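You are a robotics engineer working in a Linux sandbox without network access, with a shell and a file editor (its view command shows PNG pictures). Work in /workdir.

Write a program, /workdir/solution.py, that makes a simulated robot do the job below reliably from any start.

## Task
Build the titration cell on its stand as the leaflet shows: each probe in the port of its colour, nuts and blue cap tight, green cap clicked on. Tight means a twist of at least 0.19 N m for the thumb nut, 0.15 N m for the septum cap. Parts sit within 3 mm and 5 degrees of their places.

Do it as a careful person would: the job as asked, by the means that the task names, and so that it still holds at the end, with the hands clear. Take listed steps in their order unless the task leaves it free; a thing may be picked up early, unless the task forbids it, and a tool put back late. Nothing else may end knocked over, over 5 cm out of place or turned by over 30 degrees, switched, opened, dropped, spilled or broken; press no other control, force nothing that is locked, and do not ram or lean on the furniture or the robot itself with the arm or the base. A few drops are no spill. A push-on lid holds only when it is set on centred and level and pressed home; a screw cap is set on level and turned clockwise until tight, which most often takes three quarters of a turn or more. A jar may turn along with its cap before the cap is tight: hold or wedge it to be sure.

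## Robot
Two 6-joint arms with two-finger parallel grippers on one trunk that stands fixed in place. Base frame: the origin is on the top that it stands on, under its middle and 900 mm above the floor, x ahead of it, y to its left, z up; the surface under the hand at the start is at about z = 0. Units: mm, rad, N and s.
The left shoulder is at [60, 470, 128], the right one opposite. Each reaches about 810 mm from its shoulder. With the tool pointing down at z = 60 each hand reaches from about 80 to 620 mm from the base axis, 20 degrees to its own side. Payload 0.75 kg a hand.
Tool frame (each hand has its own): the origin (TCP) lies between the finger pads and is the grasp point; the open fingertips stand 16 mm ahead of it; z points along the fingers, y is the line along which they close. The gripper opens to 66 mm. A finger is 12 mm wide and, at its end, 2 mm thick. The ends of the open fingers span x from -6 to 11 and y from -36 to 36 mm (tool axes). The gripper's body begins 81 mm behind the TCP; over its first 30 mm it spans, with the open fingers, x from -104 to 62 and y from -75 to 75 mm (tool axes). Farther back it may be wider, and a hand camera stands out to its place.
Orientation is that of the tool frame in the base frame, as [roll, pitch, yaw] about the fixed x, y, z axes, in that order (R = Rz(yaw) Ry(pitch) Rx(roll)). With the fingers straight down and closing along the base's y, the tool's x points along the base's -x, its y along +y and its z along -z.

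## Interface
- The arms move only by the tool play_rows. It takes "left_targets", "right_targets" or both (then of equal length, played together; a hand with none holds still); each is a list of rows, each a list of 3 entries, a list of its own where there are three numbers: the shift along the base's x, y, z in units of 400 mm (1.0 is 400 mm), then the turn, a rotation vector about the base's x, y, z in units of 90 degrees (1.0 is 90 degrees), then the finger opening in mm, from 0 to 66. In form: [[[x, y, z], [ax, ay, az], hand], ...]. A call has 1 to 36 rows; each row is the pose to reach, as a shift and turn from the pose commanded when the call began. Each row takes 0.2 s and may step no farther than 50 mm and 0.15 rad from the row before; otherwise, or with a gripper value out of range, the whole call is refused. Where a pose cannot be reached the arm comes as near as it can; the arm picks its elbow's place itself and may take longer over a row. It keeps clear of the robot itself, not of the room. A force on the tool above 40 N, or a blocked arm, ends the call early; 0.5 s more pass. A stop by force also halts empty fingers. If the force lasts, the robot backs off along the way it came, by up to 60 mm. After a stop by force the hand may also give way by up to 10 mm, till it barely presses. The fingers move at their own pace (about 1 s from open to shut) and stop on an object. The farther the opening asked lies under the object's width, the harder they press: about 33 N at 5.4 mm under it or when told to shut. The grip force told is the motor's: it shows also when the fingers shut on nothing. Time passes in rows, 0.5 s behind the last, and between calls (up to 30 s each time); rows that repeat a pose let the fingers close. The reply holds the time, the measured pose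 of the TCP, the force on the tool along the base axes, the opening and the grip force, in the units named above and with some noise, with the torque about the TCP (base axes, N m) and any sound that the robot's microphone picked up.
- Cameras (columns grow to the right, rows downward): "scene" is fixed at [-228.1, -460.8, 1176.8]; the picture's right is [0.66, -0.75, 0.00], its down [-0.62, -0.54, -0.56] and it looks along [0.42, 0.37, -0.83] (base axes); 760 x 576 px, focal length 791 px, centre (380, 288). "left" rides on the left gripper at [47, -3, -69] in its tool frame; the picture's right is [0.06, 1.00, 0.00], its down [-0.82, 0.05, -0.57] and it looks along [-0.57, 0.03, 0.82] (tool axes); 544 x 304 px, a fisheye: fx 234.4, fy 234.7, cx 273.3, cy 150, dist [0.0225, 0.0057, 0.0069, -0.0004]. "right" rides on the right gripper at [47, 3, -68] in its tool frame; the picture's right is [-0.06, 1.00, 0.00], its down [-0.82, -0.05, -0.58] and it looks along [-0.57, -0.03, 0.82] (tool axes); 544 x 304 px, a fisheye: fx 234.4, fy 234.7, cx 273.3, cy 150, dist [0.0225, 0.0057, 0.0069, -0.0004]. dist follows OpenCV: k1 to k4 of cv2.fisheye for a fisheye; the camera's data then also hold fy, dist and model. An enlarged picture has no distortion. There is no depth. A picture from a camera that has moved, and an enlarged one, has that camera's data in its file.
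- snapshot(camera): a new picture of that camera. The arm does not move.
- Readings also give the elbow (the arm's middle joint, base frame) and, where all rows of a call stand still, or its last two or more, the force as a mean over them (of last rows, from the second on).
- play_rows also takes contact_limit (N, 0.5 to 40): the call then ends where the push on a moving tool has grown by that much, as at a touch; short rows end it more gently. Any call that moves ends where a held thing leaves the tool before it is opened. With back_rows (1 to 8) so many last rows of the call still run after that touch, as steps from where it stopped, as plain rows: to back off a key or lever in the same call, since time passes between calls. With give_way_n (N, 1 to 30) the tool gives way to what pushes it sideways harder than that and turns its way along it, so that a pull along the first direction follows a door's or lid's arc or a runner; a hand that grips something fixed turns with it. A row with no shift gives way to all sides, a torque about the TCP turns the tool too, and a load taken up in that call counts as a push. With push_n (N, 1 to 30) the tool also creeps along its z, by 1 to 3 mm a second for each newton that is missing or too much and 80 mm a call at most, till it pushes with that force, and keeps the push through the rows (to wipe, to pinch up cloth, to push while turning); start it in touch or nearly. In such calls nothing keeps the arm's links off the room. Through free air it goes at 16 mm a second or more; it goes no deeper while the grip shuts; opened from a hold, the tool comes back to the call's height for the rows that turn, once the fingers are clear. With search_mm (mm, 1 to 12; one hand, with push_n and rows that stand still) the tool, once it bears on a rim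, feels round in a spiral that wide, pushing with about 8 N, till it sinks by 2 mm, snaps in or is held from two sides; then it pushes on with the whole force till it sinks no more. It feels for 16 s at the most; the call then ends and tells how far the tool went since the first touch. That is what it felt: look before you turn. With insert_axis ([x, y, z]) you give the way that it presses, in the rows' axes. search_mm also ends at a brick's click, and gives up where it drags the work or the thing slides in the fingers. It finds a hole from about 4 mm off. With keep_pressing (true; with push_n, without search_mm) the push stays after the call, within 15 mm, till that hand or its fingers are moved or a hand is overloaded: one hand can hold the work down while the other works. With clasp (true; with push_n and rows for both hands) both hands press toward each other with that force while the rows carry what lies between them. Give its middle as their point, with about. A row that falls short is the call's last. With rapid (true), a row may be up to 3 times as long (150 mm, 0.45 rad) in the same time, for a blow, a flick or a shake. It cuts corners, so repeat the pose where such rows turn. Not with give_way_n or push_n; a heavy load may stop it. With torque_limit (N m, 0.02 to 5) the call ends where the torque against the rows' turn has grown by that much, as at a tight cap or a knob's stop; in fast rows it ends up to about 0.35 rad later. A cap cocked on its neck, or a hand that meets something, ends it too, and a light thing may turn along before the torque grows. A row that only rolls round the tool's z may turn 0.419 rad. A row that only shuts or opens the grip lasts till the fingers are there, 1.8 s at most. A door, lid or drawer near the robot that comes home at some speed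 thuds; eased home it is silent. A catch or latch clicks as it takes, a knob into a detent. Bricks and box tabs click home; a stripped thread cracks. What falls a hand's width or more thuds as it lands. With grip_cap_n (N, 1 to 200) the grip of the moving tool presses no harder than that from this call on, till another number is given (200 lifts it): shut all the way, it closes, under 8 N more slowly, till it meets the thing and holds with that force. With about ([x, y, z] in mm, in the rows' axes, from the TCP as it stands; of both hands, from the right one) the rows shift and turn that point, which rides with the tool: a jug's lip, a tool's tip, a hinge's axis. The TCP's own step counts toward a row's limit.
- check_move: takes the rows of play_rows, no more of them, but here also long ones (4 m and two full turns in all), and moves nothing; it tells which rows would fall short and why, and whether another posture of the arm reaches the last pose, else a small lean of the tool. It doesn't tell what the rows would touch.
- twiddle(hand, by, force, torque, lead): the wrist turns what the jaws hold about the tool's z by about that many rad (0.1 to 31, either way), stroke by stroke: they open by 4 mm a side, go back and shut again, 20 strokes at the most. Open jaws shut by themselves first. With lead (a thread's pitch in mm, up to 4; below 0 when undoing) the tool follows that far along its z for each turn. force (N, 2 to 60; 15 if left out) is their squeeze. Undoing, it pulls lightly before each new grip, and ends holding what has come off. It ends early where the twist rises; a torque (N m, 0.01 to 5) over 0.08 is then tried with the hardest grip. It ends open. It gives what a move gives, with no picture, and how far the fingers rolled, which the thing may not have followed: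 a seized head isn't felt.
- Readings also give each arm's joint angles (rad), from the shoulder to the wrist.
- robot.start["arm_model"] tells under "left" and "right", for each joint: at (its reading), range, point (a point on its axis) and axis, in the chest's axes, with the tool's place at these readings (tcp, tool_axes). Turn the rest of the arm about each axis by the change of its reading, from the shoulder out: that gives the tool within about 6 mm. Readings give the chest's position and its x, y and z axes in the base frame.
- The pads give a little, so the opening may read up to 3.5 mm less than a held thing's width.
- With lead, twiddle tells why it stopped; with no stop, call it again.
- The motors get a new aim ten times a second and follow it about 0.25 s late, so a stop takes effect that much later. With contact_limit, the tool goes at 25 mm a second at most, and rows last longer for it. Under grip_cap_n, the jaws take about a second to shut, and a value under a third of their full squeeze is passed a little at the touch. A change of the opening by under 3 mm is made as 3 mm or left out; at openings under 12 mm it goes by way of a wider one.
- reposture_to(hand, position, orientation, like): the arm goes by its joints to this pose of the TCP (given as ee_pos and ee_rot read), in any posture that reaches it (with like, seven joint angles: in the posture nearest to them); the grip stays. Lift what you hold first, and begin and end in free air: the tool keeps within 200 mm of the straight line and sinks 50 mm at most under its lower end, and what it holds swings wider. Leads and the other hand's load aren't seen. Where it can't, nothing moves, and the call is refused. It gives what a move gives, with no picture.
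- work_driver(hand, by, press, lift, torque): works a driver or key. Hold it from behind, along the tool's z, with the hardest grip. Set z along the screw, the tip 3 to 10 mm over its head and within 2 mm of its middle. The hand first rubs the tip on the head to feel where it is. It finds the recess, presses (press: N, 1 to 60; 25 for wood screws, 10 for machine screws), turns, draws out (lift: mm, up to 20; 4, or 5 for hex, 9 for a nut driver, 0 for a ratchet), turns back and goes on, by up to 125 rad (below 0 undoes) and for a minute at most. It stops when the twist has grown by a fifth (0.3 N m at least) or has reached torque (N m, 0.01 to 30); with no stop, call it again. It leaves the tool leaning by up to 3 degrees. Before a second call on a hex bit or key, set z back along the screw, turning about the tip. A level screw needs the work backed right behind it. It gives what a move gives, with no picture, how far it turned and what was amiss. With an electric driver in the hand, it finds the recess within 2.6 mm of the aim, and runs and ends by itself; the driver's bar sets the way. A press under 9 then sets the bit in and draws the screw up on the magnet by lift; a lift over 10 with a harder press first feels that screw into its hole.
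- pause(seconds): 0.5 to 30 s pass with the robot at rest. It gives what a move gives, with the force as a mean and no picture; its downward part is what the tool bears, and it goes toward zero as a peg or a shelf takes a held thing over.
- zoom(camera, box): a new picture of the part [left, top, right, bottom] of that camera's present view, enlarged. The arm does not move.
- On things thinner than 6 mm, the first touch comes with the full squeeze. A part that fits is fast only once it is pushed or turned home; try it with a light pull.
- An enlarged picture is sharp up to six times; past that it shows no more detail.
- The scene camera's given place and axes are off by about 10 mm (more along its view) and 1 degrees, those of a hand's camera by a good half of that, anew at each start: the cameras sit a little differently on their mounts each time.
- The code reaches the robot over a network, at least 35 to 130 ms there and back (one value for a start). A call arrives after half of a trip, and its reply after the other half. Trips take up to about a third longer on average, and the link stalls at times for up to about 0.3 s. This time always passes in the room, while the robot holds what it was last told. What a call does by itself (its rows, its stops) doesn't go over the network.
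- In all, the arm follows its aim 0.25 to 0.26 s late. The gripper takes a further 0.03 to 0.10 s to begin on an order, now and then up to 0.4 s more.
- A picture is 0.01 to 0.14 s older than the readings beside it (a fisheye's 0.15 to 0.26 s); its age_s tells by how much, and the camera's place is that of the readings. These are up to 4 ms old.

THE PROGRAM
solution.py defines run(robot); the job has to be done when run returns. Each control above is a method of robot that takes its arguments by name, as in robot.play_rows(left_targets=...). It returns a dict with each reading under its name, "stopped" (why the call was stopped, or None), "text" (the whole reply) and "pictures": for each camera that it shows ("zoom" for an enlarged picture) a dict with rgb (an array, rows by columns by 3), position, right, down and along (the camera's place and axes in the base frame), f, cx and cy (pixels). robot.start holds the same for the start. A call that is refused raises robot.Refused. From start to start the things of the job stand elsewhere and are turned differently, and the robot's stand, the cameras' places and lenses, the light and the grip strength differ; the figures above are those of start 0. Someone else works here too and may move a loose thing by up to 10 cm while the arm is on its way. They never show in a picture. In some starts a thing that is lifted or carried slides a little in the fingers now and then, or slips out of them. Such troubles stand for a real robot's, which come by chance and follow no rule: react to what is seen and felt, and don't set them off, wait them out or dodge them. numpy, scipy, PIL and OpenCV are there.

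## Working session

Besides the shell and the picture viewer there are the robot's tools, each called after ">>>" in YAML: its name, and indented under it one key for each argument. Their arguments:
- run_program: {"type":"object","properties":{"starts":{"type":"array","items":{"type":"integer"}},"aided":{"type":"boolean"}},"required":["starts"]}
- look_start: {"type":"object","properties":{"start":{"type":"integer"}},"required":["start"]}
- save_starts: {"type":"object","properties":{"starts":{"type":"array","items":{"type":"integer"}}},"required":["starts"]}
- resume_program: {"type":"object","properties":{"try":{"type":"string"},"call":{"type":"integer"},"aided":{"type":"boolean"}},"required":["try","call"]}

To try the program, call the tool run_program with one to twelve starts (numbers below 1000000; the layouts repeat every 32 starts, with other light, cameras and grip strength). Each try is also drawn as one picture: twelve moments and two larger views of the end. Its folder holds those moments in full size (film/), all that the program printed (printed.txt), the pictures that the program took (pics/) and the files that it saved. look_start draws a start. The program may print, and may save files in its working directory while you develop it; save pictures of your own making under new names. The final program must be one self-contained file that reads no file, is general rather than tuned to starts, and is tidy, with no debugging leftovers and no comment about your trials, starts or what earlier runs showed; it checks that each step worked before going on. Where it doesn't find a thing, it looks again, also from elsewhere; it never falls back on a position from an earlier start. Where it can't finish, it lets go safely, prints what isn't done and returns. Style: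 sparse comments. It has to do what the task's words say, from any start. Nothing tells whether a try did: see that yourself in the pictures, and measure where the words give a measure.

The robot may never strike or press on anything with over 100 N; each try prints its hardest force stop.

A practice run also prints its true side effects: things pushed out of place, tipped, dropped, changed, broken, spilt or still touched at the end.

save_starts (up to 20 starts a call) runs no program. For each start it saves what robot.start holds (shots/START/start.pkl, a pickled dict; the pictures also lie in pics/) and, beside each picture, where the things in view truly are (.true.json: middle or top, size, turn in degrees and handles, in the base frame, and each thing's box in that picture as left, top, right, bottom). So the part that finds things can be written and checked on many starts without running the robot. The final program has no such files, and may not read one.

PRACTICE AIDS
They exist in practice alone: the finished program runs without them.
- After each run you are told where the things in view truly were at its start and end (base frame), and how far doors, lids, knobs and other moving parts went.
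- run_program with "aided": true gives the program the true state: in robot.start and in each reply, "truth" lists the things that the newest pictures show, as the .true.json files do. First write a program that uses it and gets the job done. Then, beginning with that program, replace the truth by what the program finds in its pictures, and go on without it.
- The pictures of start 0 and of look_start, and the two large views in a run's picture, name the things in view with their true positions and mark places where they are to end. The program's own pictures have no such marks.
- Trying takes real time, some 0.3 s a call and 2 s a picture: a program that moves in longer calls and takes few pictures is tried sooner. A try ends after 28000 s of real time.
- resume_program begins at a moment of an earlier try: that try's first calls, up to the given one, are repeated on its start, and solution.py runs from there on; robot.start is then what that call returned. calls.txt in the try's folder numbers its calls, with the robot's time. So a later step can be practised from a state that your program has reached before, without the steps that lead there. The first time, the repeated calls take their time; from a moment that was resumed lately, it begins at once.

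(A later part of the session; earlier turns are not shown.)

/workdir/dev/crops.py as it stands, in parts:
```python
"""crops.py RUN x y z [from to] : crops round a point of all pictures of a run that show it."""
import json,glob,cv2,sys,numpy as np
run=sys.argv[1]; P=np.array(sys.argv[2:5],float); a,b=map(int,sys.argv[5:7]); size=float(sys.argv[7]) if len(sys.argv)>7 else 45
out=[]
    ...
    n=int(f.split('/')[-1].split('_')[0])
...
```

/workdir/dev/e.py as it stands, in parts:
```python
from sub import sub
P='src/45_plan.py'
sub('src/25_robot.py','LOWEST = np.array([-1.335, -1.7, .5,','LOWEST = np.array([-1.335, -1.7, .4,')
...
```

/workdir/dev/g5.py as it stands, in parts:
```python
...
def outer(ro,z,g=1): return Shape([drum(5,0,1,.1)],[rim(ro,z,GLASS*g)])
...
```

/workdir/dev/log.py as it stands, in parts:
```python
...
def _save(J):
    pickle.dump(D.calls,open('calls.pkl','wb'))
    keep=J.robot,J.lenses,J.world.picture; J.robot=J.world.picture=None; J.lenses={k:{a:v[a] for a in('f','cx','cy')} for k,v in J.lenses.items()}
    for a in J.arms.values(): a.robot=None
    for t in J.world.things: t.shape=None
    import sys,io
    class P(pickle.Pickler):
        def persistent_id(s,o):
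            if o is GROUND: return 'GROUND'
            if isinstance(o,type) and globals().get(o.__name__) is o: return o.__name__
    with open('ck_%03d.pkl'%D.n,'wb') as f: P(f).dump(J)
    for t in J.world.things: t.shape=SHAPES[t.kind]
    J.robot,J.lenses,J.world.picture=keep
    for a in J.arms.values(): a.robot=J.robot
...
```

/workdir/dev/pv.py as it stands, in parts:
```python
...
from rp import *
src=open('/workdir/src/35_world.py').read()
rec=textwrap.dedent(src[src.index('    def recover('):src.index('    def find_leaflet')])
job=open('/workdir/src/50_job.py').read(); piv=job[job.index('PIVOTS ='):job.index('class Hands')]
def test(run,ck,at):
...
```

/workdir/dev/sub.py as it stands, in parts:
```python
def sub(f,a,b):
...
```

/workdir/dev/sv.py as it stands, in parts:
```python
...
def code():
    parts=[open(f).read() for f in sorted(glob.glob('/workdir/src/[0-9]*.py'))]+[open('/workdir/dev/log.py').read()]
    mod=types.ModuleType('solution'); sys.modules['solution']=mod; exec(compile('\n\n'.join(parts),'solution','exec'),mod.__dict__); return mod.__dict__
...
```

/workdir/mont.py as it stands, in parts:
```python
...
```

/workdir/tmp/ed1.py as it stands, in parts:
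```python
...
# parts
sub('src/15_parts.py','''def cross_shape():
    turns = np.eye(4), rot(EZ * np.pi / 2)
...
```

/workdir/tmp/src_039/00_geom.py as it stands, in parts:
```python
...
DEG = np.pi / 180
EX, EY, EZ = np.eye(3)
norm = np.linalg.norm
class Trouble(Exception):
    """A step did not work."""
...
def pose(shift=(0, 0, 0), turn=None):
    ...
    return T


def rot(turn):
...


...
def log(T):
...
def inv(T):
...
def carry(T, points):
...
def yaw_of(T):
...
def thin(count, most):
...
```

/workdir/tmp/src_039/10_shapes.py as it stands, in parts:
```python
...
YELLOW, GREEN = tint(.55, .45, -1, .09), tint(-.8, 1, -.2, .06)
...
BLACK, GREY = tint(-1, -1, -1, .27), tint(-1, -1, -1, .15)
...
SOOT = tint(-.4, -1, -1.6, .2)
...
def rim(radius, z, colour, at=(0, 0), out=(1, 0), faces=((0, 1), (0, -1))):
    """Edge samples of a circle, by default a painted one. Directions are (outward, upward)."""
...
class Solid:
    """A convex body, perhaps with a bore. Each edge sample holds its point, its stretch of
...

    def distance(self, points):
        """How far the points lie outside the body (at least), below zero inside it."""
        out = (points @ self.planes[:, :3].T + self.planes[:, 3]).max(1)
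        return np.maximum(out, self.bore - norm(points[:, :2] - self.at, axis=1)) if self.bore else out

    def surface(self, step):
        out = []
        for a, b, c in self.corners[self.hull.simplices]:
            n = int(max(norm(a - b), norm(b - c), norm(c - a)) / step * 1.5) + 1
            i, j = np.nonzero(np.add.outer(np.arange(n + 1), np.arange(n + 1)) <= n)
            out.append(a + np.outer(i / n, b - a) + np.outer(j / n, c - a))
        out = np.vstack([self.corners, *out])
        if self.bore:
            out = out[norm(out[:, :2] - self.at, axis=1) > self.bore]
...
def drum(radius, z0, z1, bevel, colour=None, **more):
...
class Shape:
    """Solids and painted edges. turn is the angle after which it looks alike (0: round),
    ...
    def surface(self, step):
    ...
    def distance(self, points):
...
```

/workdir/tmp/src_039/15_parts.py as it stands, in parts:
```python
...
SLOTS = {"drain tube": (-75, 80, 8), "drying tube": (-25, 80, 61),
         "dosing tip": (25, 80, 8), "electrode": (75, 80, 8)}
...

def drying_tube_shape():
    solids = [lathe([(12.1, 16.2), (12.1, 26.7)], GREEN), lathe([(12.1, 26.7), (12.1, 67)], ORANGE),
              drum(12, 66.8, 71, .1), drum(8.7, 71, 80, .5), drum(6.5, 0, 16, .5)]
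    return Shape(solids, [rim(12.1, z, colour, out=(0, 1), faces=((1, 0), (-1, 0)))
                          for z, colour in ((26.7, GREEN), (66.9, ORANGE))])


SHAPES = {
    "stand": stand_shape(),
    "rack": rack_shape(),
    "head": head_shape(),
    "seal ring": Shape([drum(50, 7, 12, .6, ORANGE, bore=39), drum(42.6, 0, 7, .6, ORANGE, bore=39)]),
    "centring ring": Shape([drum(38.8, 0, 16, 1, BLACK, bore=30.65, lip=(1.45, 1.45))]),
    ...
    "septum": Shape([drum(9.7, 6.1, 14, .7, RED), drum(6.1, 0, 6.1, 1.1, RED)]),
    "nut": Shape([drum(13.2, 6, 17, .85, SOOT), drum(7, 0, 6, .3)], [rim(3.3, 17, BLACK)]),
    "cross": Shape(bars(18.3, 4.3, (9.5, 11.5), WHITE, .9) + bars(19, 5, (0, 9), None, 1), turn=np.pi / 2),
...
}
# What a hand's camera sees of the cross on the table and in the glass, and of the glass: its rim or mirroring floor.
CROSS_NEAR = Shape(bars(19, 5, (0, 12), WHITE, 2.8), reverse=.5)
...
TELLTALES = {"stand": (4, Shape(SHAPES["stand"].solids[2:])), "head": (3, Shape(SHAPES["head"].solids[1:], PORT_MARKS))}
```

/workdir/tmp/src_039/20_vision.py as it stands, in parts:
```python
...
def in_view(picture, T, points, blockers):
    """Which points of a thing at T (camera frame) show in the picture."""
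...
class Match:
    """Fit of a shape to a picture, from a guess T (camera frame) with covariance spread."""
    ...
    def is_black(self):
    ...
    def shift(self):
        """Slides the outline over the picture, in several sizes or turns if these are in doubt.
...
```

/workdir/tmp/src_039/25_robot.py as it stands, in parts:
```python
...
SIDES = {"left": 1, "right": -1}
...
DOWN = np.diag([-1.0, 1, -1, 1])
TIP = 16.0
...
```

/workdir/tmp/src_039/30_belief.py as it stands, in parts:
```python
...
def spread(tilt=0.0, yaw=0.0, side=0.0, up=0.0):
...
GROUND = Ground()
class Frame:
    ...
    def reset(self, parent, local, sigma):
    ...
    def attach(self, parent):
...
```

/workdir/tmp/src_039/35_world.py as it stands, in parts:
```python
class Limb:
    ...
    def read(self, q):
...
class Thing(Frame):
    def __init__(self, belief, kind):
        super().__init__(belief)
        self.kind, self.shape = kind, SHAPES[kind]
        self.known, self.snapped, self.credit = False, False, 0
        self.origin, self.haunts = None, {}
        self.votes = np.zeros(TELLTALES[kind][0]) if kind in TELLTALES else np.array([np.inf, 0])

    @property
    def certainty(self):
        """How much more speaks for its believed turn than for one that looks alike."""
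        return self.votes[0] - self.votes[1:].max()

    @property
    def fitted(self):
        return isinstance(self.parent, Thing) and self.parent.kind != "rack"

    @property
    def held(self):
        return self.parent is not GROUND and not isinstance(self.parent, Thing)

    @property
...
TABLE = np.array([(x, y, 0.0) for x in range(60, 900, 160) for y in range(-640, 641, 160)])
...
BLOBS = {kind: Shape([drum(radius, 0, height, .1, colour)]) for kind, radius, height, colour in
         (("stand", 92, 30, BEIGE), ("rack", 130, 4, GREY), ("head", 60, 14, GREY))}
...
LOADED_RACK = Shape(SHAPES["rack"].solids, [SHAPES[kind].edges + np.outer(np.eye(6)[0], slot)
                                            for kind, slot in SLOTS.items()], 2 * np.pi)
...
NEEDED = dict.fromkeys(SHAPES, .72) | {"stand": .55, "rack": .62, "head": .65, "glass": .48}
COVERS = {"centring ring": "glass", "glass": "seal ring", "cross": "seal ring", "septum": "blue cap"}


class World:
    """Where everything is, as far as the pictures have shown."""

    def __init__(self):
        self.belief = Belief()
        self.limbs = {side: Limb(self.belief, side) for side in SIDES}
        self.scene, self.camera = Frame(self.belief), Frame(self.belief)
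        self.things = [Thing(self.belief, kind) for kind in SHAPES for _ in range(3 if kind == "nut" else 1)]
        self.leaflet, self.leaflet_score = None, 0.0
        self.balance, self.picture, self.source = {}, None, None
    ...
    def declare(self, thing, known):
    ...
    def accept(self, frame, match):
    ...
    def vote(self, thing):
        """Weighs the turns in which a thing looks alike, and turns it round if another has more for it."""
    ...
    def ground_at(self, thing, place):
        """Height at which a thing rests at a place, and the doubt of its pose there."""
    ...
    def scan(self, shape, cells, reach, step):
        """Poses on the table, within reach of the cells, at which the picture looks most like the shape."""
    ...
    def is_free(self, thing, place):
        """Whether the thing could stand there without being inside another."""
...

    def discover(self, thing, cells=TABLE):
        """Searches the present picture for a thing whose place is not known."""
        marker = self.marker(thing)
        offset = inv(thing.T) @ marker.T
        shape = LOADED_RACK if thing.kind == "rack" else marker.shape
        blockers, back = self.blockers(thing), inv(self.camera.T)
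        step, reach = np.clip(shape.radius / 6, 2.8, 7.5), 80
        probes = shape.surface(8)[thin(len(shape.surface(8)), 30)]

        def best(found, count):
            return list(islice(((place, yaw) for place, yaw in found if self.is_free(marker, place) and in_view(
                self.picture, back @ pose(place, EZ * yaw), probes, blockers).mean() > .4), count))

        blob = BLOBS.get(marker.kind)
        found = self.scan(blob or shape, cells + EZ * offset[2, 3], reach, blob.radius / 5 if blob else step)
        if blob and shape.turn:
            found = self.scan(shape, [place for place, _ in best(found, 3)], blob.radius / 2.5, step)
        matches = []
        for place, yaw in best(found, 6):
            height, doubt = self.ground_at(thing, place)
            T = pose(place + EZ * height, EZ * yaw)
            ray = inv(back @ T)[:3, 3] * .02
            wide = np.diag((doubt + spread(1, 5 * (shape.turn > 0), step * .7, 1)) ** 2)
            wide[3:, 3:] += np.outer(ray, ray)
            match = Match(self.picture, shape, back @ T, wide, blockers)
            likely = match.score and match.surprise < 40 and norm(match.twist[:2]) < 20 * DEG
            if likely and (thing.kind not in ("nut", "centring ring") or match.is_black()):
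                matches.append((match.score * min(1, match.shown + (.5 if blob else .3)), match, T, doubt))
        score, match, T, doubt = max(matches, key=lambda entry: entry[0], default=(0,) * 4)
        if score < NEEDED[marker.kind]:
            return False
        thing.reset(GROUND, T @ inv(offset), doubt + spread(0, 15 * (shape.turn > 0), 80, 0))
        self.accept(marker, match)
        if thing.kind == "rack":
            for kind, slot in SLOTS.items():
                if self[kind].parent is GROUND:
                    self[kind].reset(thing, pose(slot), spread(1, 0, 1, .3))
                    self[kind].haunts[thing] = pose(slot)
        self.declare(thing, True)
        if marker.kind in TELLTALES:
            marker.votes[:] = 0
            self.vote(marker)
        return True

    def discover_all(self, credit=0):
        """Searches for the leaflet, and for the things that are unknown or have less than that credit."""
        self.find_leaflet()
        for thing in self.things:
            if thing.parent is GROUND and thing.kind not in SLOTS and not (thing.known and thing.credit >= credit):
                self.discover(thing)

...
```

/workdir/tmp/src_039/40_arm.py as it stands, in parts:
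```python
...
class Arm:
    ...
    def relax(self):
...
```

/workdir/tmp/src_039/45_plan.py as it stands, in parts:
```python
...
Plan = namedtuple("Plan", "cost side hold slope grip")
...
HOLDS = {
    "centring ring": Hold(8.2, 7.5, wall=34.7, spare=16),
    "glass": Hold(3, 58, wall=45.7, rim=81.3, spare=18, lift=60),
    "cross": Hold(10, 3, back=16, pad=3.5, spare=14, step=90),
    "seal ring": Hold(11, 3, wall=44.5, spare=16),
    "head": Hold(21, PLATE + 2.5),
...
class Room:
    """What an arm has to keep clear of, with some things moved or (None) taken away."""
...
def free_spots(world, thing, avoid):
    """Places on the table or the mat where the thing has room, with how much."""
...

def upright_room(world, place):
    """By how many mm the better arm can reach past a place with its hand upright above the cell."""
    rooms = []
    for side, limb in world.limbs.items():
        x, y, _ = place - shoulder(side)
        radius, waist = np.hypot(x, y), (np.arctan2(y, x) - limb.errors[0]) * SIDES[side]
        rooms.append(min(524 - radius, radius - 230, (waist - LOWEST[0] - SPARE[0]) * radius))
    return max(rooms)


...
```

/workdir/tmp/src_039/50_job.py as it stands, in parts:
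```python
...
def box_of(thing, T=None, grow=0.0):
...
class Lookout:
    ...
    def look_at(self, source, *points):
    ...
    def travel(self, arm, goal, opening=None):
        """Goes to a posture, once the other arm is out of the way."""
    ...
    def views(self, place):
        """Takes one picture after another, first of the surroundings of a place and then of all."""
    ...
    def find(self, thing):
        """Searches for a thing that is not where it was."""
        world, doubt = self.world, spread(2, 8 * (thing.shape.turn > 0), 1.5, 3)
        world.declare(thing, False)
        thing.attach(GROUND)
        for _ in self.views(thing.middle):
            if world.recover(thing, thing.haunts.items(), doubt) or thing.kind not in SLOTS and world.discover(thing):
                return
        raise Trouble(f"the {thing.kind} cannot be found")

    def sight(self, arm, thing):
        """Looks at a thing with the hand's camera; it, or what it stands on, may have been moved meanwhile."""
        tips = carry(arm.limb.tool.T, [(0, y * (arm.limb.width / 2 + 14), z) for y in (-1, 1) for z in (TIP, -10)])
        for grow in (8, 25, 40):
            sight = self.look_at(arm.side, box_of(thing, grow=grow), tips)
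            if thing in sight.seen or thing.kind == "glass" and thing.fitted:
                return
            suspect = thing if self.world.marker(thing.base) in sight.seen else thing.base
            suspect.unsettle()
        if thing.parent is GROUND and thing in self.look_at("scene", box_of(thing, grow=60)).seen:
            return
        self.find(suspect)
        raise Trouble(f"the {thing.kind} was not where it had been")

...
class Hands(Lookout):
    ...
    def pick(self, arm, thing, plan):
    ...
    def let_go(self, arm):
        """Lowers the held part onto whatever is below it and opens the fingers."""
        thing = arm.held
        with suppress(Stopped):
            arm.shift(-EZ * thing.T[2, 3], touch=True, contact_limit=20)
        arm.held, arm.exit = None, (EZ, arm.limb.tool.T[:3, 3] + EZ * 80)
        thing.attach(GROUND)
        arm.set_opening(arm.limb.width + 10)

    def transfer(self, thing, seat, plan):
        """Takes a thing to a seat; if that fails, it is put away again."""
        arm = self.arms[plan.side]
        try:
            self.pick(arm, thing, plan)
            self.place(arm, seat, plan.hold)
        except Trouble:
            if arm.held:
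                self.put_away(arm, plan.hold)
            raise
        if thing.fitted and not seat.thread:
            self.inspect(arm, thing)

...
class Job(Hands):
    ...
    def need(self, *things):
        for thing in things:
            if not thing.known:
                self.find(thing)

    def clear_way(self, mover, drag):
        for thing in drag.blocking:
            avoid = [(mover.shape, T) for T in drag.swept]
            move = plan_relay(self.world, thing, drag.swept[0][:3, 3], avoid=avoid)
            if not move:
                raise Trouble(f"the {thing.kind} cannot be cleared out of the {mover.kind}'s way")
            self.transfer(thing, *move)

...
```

View /workdir/tmp/m1.png

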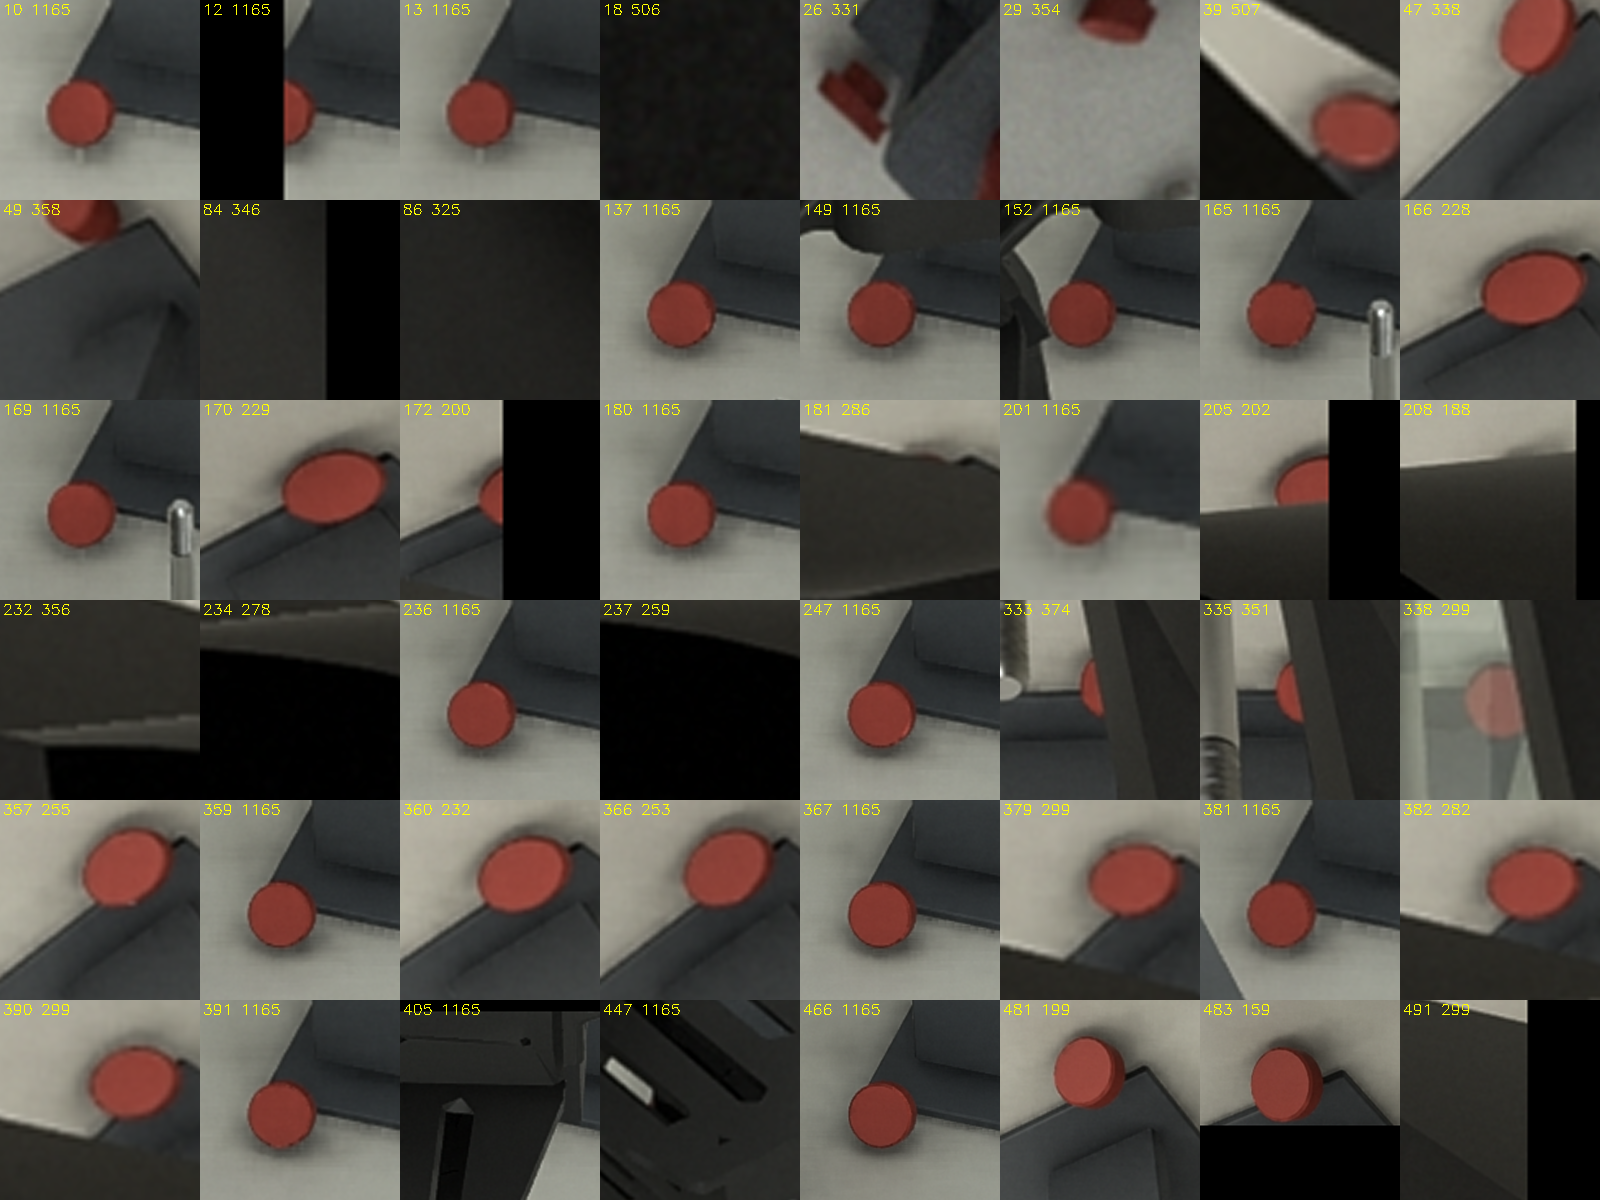

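```bash
cd /workdir; python dev/crops.py 039_start20 412 10 8 700 1100 45 tmp/m1.png; python - <<'E'
import cv2
im=cv2.imread('/workdir/tmp/m1.png'); cv2.imwrite('/workdir/tmp/m1.png',cv2.resize(im,None,fx=.75,fy=.75))
E
```

```text
40
```

View /workdir/tmp/m1.png

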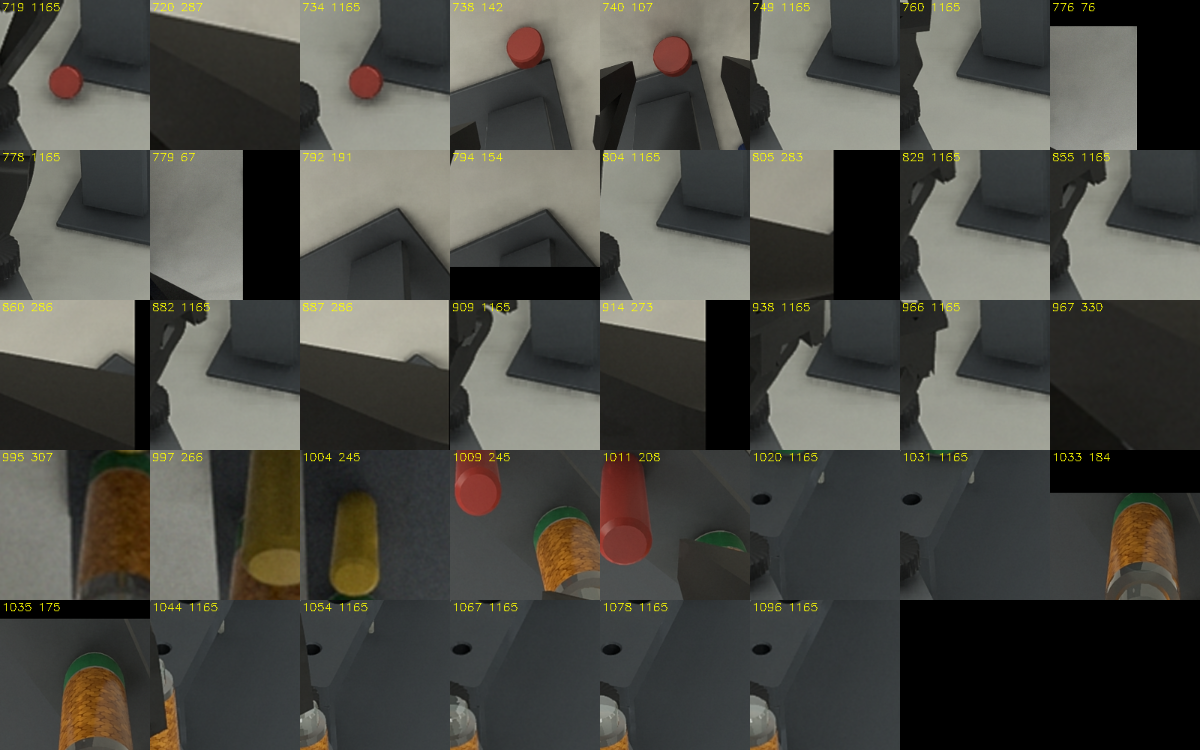

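```bash
cd /workdir/dev; cat rp.py sub.py dry.py; ls ../runs | tr '\n' ' ' | tail -c 1200; du -sh ../runs; df -h /workdir | tail -1
```

```text
"""Offline replay of a run folder with its own solution.py, from a checkpoint."""
import pickle,json,glob,os,sys,cv2,numpy as np,tempfile,types
sys.path.insert(0,'/workdir')
from mont import mont
class End(BaseException): pass
def files(run):
    folder='/workdir/runs/'+run; calls=pickle.load(open(folder+'/calls.pkl','rb'))
    fs=sorted([f for f in glob.glob(folder+'/pics/*.png') if int(os.path.basename(f).split('_')[0])>0],key=lambda f:int(os.path.basename(f).split('_')[0]))
    idx=[n for n,c in enumerate(calls,1) if c[0] in('zoom','snapshot')]
    assert len(fs)==len(idx),(len(fs),len(idx))
    return calls,dict(zip(idx,fs))
def picture(f):
    d=json.load(open(f[:-4]+'.json')); d['rgb']=cv2.imread(f)[...,::-1].copy(); return d
def replay(run,ck,hook,upto=10**9,patch=None):
    """hook(ns,job,n) is called before each call n+1, that is after call n has been digested."""
    folder='/workdir/runs/'+run; calls,pics=files(run); os.chdir(tempfile.mkdtemp())
    mod=types.ModuleType('solution'); sys.modules['solution']=mod; ns=mod.__dict__
    exec(compile(open(folder+'/solution.py').read(),'solution','exec'),ns); ns['_save']=lambda J:None
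    if patch: patch(ns)
    D=ns['D']; D.n=ck; box={}
    class R:
        start={'truth':[]}; Refused=type('Refused',(Exception,),{})
        def __getattr__(s,name):
            def f(**k):
                n=D.n; hook(ns,box['J'],n-1)
                if n>min(upto,len(calls)): raise End
                c=calls[n-1]; assert c[0]==name,(n,name,c[0]); rep=dict(c[2])
                if n in pics: rep['pictures']={'zoom' if name=='zoom' else k['camera']:picture(pics[n])}
                return rep
            return f
    box['J']=ns['load_job']('%s/ck_%03d.pkl'%(folder,ck),ns['Proxy'](R()))
    try: getattr(box['J'],'work',box['J'].build)()
    except End: pass
    return ns,box['J']
def sub(f,a,b):
    f='/workdir/'+f; s=open(f).read(); assert s.count(a)==1,(f,a[:60],s.count(a)); open(f,'w').write(s.replace(a,b))
"""Dry run of Job's logic. usage: dry.py N... (N>=100: synthetic)"""
from lib import *
WS=pickle.load(open('worlds.pkl','rb'))
SMALL=('nut','septum','blue cap','green cap','cross')
def note(*a): pass
def layout(s):
    rng=np.random.default_rng(s)
    b=s if s<100 else [3,4,15,17][s%4] if s>=1000 else s%20
    things=list(WS[b]['things']); leaf=WS[b]['leaflet']; R=dict(things)['rack']
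    if b in(5,6,9,13,18): leaf=R@pose([-290 if b==5 else -240,245,0])
    have=[k for k,T in things]; missing=[k for k in set(SMALL) if k not in have]+['nut']*(3-have.count('nut'))
    if s>=100:
        missing=list(SMALL)+['nut']*2; things=[(k,T) for k,T in things if k not in SMALL]
        G=pose(np.r_[rng.uniform(-20,20,2),0]); things=[(k,G@T) for k,T in things]; leaf=G@leaf; R=G@R
    for k in missing:
        while True:
            p=carry(R,[rng.uniform(-400,215),rng.uniform(-280,280),0]); sh=SHAPES[k]
            if min(reach(h,p) for h in SIDES)>755 or p[0]<60: continue
            bodies=[(SHAPES[a],T) for a,T in things]+[(LEAFLET,leaf),(MAST,np.eye(4))]+[(FOOT,pose(shoulder(h)*(1,1,0))) for h in SIDES]
            gap=min(so.distance(carry(inv(T),p+EZ*np.array([[8],[65]]))).min() if not so.bore else norm(carry(inv(T),p)[:2])-so.high[0] for shp,T in bodies for so in shp.solids if so.high[2]>5)
            q=carry(inv(leaf),p)
            if gap<sh.width/2+12 or abs(q[0])<230 and q[1]>0: continue
            out=(abs(carry(inv(R),p)[:2])-(125,110)).max()
            things.append((k,pose(p*(1,1,0)+EZ*4*(out<0),EZ*rng.uniform(0,7)))); break
    return things,leaf
class Dry(Job):
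    def __init__(self,s):
        self.rng=np.random.default_rng(s); things,leaf=layout(s)
        W=self.world=World(); W.leaflet=leaf
        for kind,T in things:
            t=next(t for t in W.things if t.kind==kind and not t.known); t.reset(GROUND,T,0.); t.known=True
        for k in SLOTS: W[k].attach(W['rack'])
        for h,l in W.limbs.items(): l.read(outlook(h,*PARKED))
        self.robot=type('R',(),{'Refused':type('X',(Exception,),{})}); self.arms={}
        self.seats=seats(W); self.todo=list(self.seats); self.txt=[]; self.ims=[]; self.pulls=0
    def name(self,plan): return '%s%d%s'%(plan.side[0],plan.slope,'*%d'%np.round(angle_between(plan.grip[:3,2],-EZ)/DEG) if plan.hold.care<1 else '')
    def transfer(self,th,seat,plan):
        W=self.world; side,grip,hold=plan.side,plan.grip,plan.hold; R=Room(W,side); R2=Room(W,side,{th:None})
        self.txt.append(('%s:%s' if seat.parent is not GROUND else '(%s:%s)')%(th.kind[:3],self.name(plan)))
        hi=R2.some_stance([th.T@grip],hold.opening,hold.lift).above
        opts=[seat.local()@t for t in seat.turns(grip)]; to=room_for(W,side,th,seat.parent).some_stance([seat.parent.T@t@grip for t in opts],hold.width+hold.release,seat.column)
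        if abs(hi[3])>1: self.txt[-1]+='~%.1f'%hi[3]
        try:
            R.route(outlook(side,*PARKED),hi,hold.opening); R2.route(hi,to.above,hold.width,with_margin(carry(inv(grip),th.shape.surface(8))))
        except Trouble: self.txt[-1]+='/NOWAY'; raise
        th.reset(seat.parent,opts[to.index],0.); th.snapped=True
    def turn(self,th,thread,turns,easy=0):
        p=plan_turn(self.world,th)
        if easy: self.txt[-1]+='@'+p.side[0]
        return True
    def pull(self,d):
        W=self.world; p=plan_pull(W,d.rod,d.shift)
        if not p: self.txt.append('PULL?'); raise Trouble('no pull')
        self.txt.append('D%d,%d%s'%(*p[0][:2],self.name(p[1])))
        W['stand'].reset(GROUND,trail(W['stand'].T,d.rod,p[0]*self.rng.uniform(.88,1.08),self.rng.uniform(120,350)),0.)
    def slide(self,goal):
        W=self.world; p=plan_bar(W,goal)
        if not p: self.txt.append('BAR?'); raise Trouble('no bar')
        self.txt.append('R%d,%d%s'%(*(goal-W['rack'].T)[:2,3],self.name(p))+'@%d'%p.grip[0,3])
        W['rack'].reset(GROUND,pose(self.rng.normal(0,4,3)*(1,1,0))@goal@rot(EZ*self.rng.normal(0,.03)),0.)
    def check_table(self): pass
    def find(self,th): pass
    def sight(self,*a): pass
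    def dry(self):
        try: self.build(); self.persist(self.return_rack,5); return True
        except Trouble as t: self.txt.append('FAIL '+str(t)); return False
if __name__=='__main__':
    ids=[i for a in sys.argv[1:] for i in (range(*map(int,a.split(':'))) if ':' in a else [int(a)])]
    for s in ids:
        t0=time.time(); J=Dry(s); ok=J.dry()
        print(s,' '.join(J.txt),'%.0fs'%(time.time()-t0),flush=True)
        if not ok:
            im=top_view(J.world,.4); cv2.putText(im,'%d %s'%(s,J.txt[-1][5:]),(3,14),0,.45,(0,0,255),1); cv2.imwrite('../tmp/fail_%d.png'%s,im)
_start8 016_start10 016_start12 016_start16 016_start8 017_start10 018_start14 018_start16 018_start17 018_start19 018_start2 018_start8 019_start17 020_start17 021_start17 022_start14 022_start17 022_start19 022_start8 023_start8 024_start8 025_start15 025_start17 025_start19 025_start3 025_start4 025_start7 026_start13 027_start13 028_start15 029_start15 030_start15 031_start15 032_start0 032_start14 032_start15 032_start17 032_start3 032_start4 033_start1 033_start10 033_start11 033_start12 033_start13 033_start15 033_start18 033_start36 033_start5 033_start6 033_start7 033_start9 034_start5 035_start5 036_start11 036_start16 036_start19 036_start2 036_start35 036_start37 036_start42 036_start46 036_start47 036_start49 036_start50 036_start8 037_start64 037_start65 037_start67 037_start68 037_start70 037_start71 037_start73 037_start76 037_start77 037_start79 037_start81 037_start82 038_start100 038_start66 038_start69 038_start72 038_start74 038_start75 038_start76 038_start78 038_start80 038_start82 038_start83 038_start99 039_start20 039_start21 039_start22 039_start23 039_start24 039_start25 039_start26 039_start27 039_start28 039_start29 039_start30 039_start31 042_start27 11G	../runs
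/dev/vda        252G   14G   69G  17% /
```

```bash
cd /workdir/dev; cat > ../tmp/ed.py <<'E'
from sub import sub
sub('src/10_shapes.py','''    def distance(self, points):
        return np.min([solid.distance(points) for solid in self.solids], axis=0)
''','''    def distance(self, points):
        return np.min([solid.distance(points) for solid in self.solids], axis=0)

    def toppled(self, tilt):
        """This round shape as it lies on the table at a tilt, with its top toward +x."""
        T = rot(EY * tilt * DEG) @ pose(-self.middle)
        T[2, 3] -= carry(T, self.corners)[:, 2].min()
        solids, edges = [Solid(carry(T, solid.corners)) for solid in self.solids], self.edges.copy()
        for solid, upright in zip(solids, self.solids):
            solid.colour = upright.colour
        edges[:, 0], edges[:, 1:5] = carry(T, edges[:, 0]), edges[:, 1:5] @ T[:3, :3].T
        return Shape(solids, [edges], 2 * np.pi * (tilt < 180))
''')
sub('src/15_parts.py','''def drying_tube_shape():''','''def nut_shape(stub=None):
    return Shape([drum(13.2, 6, 17, .85, SOOT), drum(7, 0, 6, .3, stub)], [rim(3.3, 17, BLACK)])


def drying_tube_shape():''')
sub('src/15_parts.py','''Shape([drum(13.2, 6, 17, .85, SOOT), drum(7, 0, 6, .3)], [rim(3.3, 17, BLACK)]),''','nut_shape(),')
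sub('src/15_parts.py','''# What a hand's camera sees of the cross''','''# The shapes of small parts by the tilts (degrees) at which they lie when they have toppled.
TOPPLED = {kind: {tilt: (nut_shape(YELLOW) if kind == "nut" else SHAPES[kind]).toppled(tilt) for tilt in tilts}
           for kind, tilts in (("nut", (47, 90, 180)), ("septum", (58, 90)), ("blue cap", (90,)), ("green cap", (90,)))}
# What a hand's camera sees of the cross''')
W='src/35_world.py'
sub(W,'''        self.kind, self.shape = kind, SHAPES[kind]
''','''        self.kind, self.tilt = kind, 0
''')
sub(W,'''    @property
    def certainty(self):''','''    @property
    def shape(self):
        return TOPPLED[self.kind][self.tilt] if self.tilt else SHAPES[self.kind]

    @property
    def certainty(self):''')
s=open('/workdir/'+W).read()
a=s.index('    def discover(self'); b=s.index('    def discover_all')
new='''    def discover(self, thing, cells=TABLE):
        """Searches the present picture for a thing whose place is not known."""
        marker = self.marker(thing)
        offset = inv(thing.T) @ marker.T
        shape = LOADED_RACK if thing.kind == "rack" else SHAPES[marker.kind]
        blockers, back = self.blockers(thing), inv(self.camera.T)
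        step, reach = np.clip(shape.radius / 6, 2.8, 7.5), 80
        probes = shape.surface(8)[thin(len(shape.surface(8)), 30)]

        def best(found, count):
            return list(islice(((place, yaw) for place, yaw in found if self.is_free(marker, place) and in_view(
                self.picture, back @ pose(place, EZ * yaw), probes, blockers).mean() > .4), count))

        blob = BLOBS.get(marker.kind)
        found = self.scan(blob or shape, cells + EZ * offset[2, 3], reach, blob.radius / 5 if blob else step)
        if blob and shape.turn:
            found = self.scan(shape, [place for place, _ in best(found, 3)], blob.radius / 2.5, step)
        find = self.best_find(thing, shape, best(found, 6), step * .7)
        if find:
            self.adopt(thing, find)
        return bool(find)

    def best_find(self, thing, shape, places, side):
        """The best match of a thing, upright or toppled, within about side of one of the places; or None."""
        kind, blockers, back = self.marker(thing).kind, self.blockers(thing), inv(self.camera.T)

        def suppose(shape, place, yaw, tilt=0):
            height, doubt = self.ground_at(thing, place)
            T = pose(place + EZ * height, EZ * yaw)
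            ray = inv(back @ T)[:3, 3] * .02
            wide = np.diag((doubt + spread(1, (12 if tilt else 5) * (shape.turn > 0), side, 1)) ** 2)
            wide[3:, 3:] += np.outer(ray, ray)
            match = Match(self.picture, shape, back @ T, wide, blockers)
            likely = (match.score and match.surprise < 40 and norm(match.twist[:2]) < 20 * DEG
                      and (kind not in ("nut", "centring ring") or match.is_black()))
            score = match.score * min(1, match.shown + (.5 if kind in BLOBS else .3)) - .08 * (tilt > 0)
            return Find(score * likely, match, T, tilt, doubt)

        finds = [suppose(shape, *place) for place in places]
        if not any(find.score > .88 for find in finds):
            finds += [suppose(shape, place, yaw, tilt) for tilt, shape in TOPPLED.get(kind, {}).items()
                      for place, _ in places[:3] for yaw in np.arange(0, shape.turn + 1e-3, 33 * DEG)]
        return max((find for find in finds if find.score > NEEDED[kind]), key=lambda find: find.score, default=None)

    def adopt(self, thing, find):
        marker, thing.tilt = self.marker(thing), find.tilt
        doubt = find.doubt + spread(0, 15 * (thing.shape.turn > 0), 80, 0)
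        thing.reset(GROUND, find.T @ inv(marker.T) @ thing.T, doubt)
        self.accept(marker, find.match)
        if thing.kind == "rack":
            for kind, slot in SLOTS.items():
                if self[kind].parent is GROUND:
                    self[kind].reset(thing, pose(slot), spread(1, 0, 1, .3))
                    self[kind].haunts[thing] = pose(slot)
        self.declare(thing, True)
        if marker.kind in TELLTALES:
            marker.votes[:] = 0
            self.vote(marker)

    def reconsider(self, thing):
        """Tells whether the present picture shows a small part to lie otherwise than believed, and takes that in."""
        if thing.kind not in TOPPLED or thing.parent is not GROUND:
            return False
        find = self.best_find(thing, SHAPES[thing.kind], [(thing.middle * (1, 1, 0), 0)], 2.5)
        if not find or find.tilt == thing.tilt and not (
                thing.shape.turn and abs(yaw_of(inv(thing.T) @ self.camera.T @ find.match.T)) > 25 * DEG):
            return False
        self.adopt(thing, find)
        return True

'''
open('/workdir/'+W,'w').write(s[:a]+new+s[b:])
sub(W,'''class World:
''','''Find = namedtuple("Find", "score match T tilt doubt")


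class World:
''')
sub(W,'''"septum": "blue cap"}


Find''','''"septum": "blue cap"}
Find''')
sub('dev/log.py',"    for t in J.world.things: t.shape=None\n","")
sub('dev/log.py',"    for t in J.world.things: t.shape=SHAPES[t.kind]\n    J.robot,","    J.robot,")
sub('dev/log.py',"    for t in J.world.things: t.shape=SHAPES[t.kind]\n    J.seats","    for t in J.world.things: vars(t).setdefault('tilt',0)\n    J.seats")
E
PYTHONPATH=. python ../tmp/ed.py; grep -n "\.shape = \|\.shape=" ../src/* *.py | head
```

```text
t6.py:8:            th.shape=sh; R=res[k]
t7.py:5:    th=W[kind]; T0=th.T.copy(); th.shape=sh; th.known=False; NEEDED[kind]=9; cells=TABLE[norm(TABLE-T0[:3,3],axis=1)<330]
```

```bash
cd /workdir/dev; cat > ../tmp/ed.py <<'E'
from sub import sub
sub('src/45_plan.py','''def upright_room(world, place):''','''def plan_righting(world, thing):
    """How to take a toppled part by its rim, the posture from which to set it down as near to upright as the hand
    can tilt, and the tilt at which it then comes to rest."""
    def tool(centre, slope, roll):
        return centre @ rot(-EY * slope * DEG) @ DOWN @ rot(EZ * roll) @ pose((-3.2, 0, 6 - TIP))

    x, _, z = thing.shape.solids[0].middle
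    rooms, options = {side: Room(world, side, {thing: None}) for side in SIDES}, []
    for side, care, slope, roll in product(SIDES, (1, .4), range(-54, 7, 6), (0, np.pi)):
        hold, grip = replace(HOLDS[thing.kind], lift=50, care=care), tool(pose((x, 0, max(z, 10))), slope, roll)
        stance = rooms[side].stance([thing.T @ grip], hold.opening, hold.lift, care)
        for turn in range(46, min(thing.tilt, 54 - slope) + 1, 4) if stance else ():
            cost = stance.cost + 40 * (care < 1) + (slope ** 2 + (slope + turn) ** 2) / 40 + 2 * (thing.tilt - turn)
            options.append((Plan(cost, side, hold, slope, grip), roll, turn))
    spots = list(free_spots(world, thing, []))
    for plan, roll, turn in sorted(options, key=lambda option: option[0].cost):
        spots.sort(key=lambda spot: abs(reach(plan.side, spot[0]) - 460) - 3 * min(spot[1], 70))
        for place, _ in spots[:60:6]:
            tools = [tool(pose(place + 12 * EZ, EZ * yaw * DEG), plan.slope + turn, roll) for yaw in range(0, 360, 15)]
            stance = rooms[plan.side].stance(tools, plan.hold.opening, 50)
            if stance:
                return plan, stance.above, min((0, *TOPPLED[thing.kind]), key=lambda t: abs(thing.tilt - turn - t))
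    raise Trouble(f"no arm can set the toppled {thing.kind} upright")


def upright_room(world, place):''')
J='src/50_job.py'
sub(J,'''            sight = self.look_at(arm.side, box_of(thing, grow=grow), tips)
''','''            sight = self.look_at(arm.side, box_of(thing, grow=grow), tips)
            if self.world.reconsider(thing):
                raise Trouble(f"the {thing.kind} does not lie as it seemed to")
''')
sub(J,'''        thing.attach(GROUND)
        for _ in self.views(thing.middle):''','''        thing.attach(GROUND)
        thing.tilt = 0
        for _ in self.views(thing.middle):''')
sub(J,'''arm.shift(-EZ * thing.T[2, 3], touch=True, contact_limit=20)
        arm.held, arm.exit''','''arm.shift(-EZ * carry(thing.T, thing.shape.corners)[:, 2].min(), touch=True, contact_limit=20)
        arm.relax()
        arm.held, arm.exit''')
sub(J,'''    def transfer(self, thing, seat, plan):''','''    def set_upright(self, thing):
        """Turns a toppled part toward upright and sets it down on a free spot."""
        plan, above, tilt = plan_righting(self.world, thing)
        arm = self.arms[plan.side]
        self.pick(arm, thing, plan)
        try:
            self.travel(arm, above)
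        finally:
            if arm.held:
                self.let_go(arm)
        place, top = thing.middle * (1, 1, 0), thing.T @ rot(EY * (thing.tilt - 90) * DEG)
        height, doubt = self.world.ground_at(thing, place)
        thing.tilt = tilt
        thing.reset(GROUND, pose(place + EZ * height, EZ * yaw_of(top)), doubt + spread(0, 12 * (tilt > 0), 4, 0))

    def transfer(self, thing, seat, plan):''')
sub(J,'''        for thing in things:
            if not thing.known:
                self.find(thing)
''','''        """Makes sure that things are found and stand upright."""
        for thing in things:
            if not thing.known:
                self.find(thing)
            while thing.tilt:
                self.set_upright(thing)
''')
sub(J,'''            avoid = [(mover.shape, T) for T in drag.swept]
''','''            self.need(thing)
            avoid = [(mover.shape, T) for T in drag.swept]
''')
E
PYTHONPATH=. python ../tmp/ed.py; cat lib.py | head -40
```

```text
import glob,pickle,sys,json,time,os
sys.path.insert(0,'/workdir')
from mont import mont
for _f in sorted(glob.glob('/workdir/src/[0-8]*.py')): exec(compile(open(_f).read(),_f,'exec'))
np.set_printoptions(suppress=True, precision=2, linewidth=170)
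NAMES={'cell stirrer stand':'stand','centring ring':'centring ring','glass titration cell':'glass','stirring cross':'cross','seal ring':'seal ring','cell head':'head','rubber septum':'septum','drying tube':'drying tube','platinum electrode':'electrode','dosing tip':'dosing tip','drain tube':'drain tube','thumb nut':'nut','septum cap':'blue cap','vent cap':'green cap','probe holder':'rack'}
def true_pose(t):
    T=pose([*t['centre'][:2],t['centre'][2]-t['size'][2]/2 if t['tilt'] else t['foot_top_z'][0]],EZ*t['yaw']*DEG)
    if t['name']=='cell head': T=T@pose([0,-11.5,0])
    return T
def dec(rec):
    d=dict(rec); d['rgb']=cv2.imdecode(rec['png'],1)[...,::-1].copy(); return d
def overlay(rgb,ms,k=1,crop=None,size=360):
    img=np.ascontiguousarray(rgb[...,::-1]); o=np.zeros(2)
    if crop is not None:
        uv=crop.picture.project(crop.T,crop.points,crop.normals)[0]; c=(uv.min(0)+uv.max(0))/2; h=np.ptp(uv,axis=0).max()*.62+4
        k=size/2/h; o=c-h
        img=cv2.warpAffine(img,np.array([[k,0,-k*o[0]],[0,k,-k*o[1]]]),(size,size),flags=cv2.INTER_CUBIC)
    elif k!=1: img=cv2.warpAffine(img,np.array([[k,0,0],[0,k,0.]]),(int(img.shape[1]*k),int(img.shape[0]*k)),flags=cv2.INTER_CUBIC)
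    for m in ms:
        if m.count<12 or not hasattr(m,'fits') or len(m.fits)!=len(m.points): continue
        uv=m.picture.project(m.T,m.points,m.normals)[0]
        for u,f in zip((uv-o)*k,m.fits):
            if (abs(u)<5000).all(): cv2.circle(img,tuple(int(x) for x in np.round(u*16)),12,(0,255,0) if f>.5 else (255,0,255),-1,cv2.LINE_AA,4)
    return img
def myq(h,q): return np.array(q)[[0,1,3,4,5,6]]*SIGNS[h]
def rec_q(r):
    T=np.eye(4); T[:3,:3]=r['R']; T[:3,3]=r['p']; return follow(r['hand'],myq(r['hand'],r['q']),T)
def wire(img,W,shape,T,col=(0,255,255),k=1):
    back=inv(W.camera.T)@T
    for s in shape.solids:
        P=carry(back,s.corners)
        if P[:,2].min()<5: continue
        h=cv2.convexHull((W.picture.pixel(P)*k*16).clip(-1e6,1e6).astype(np.int32)); cv2.polylines(img,[h],True,col,1,cv2.LINE_AA,4)
    return img
def draw_world(W,rgb,ms=(),k=1):
    img=overlay(rgb,ms,k)
    for sh,T in W.fixtures(): wire(img,W,sh,T,k=k)
    for l in W.limbs.values():
        if l.side==W.source: continue
```

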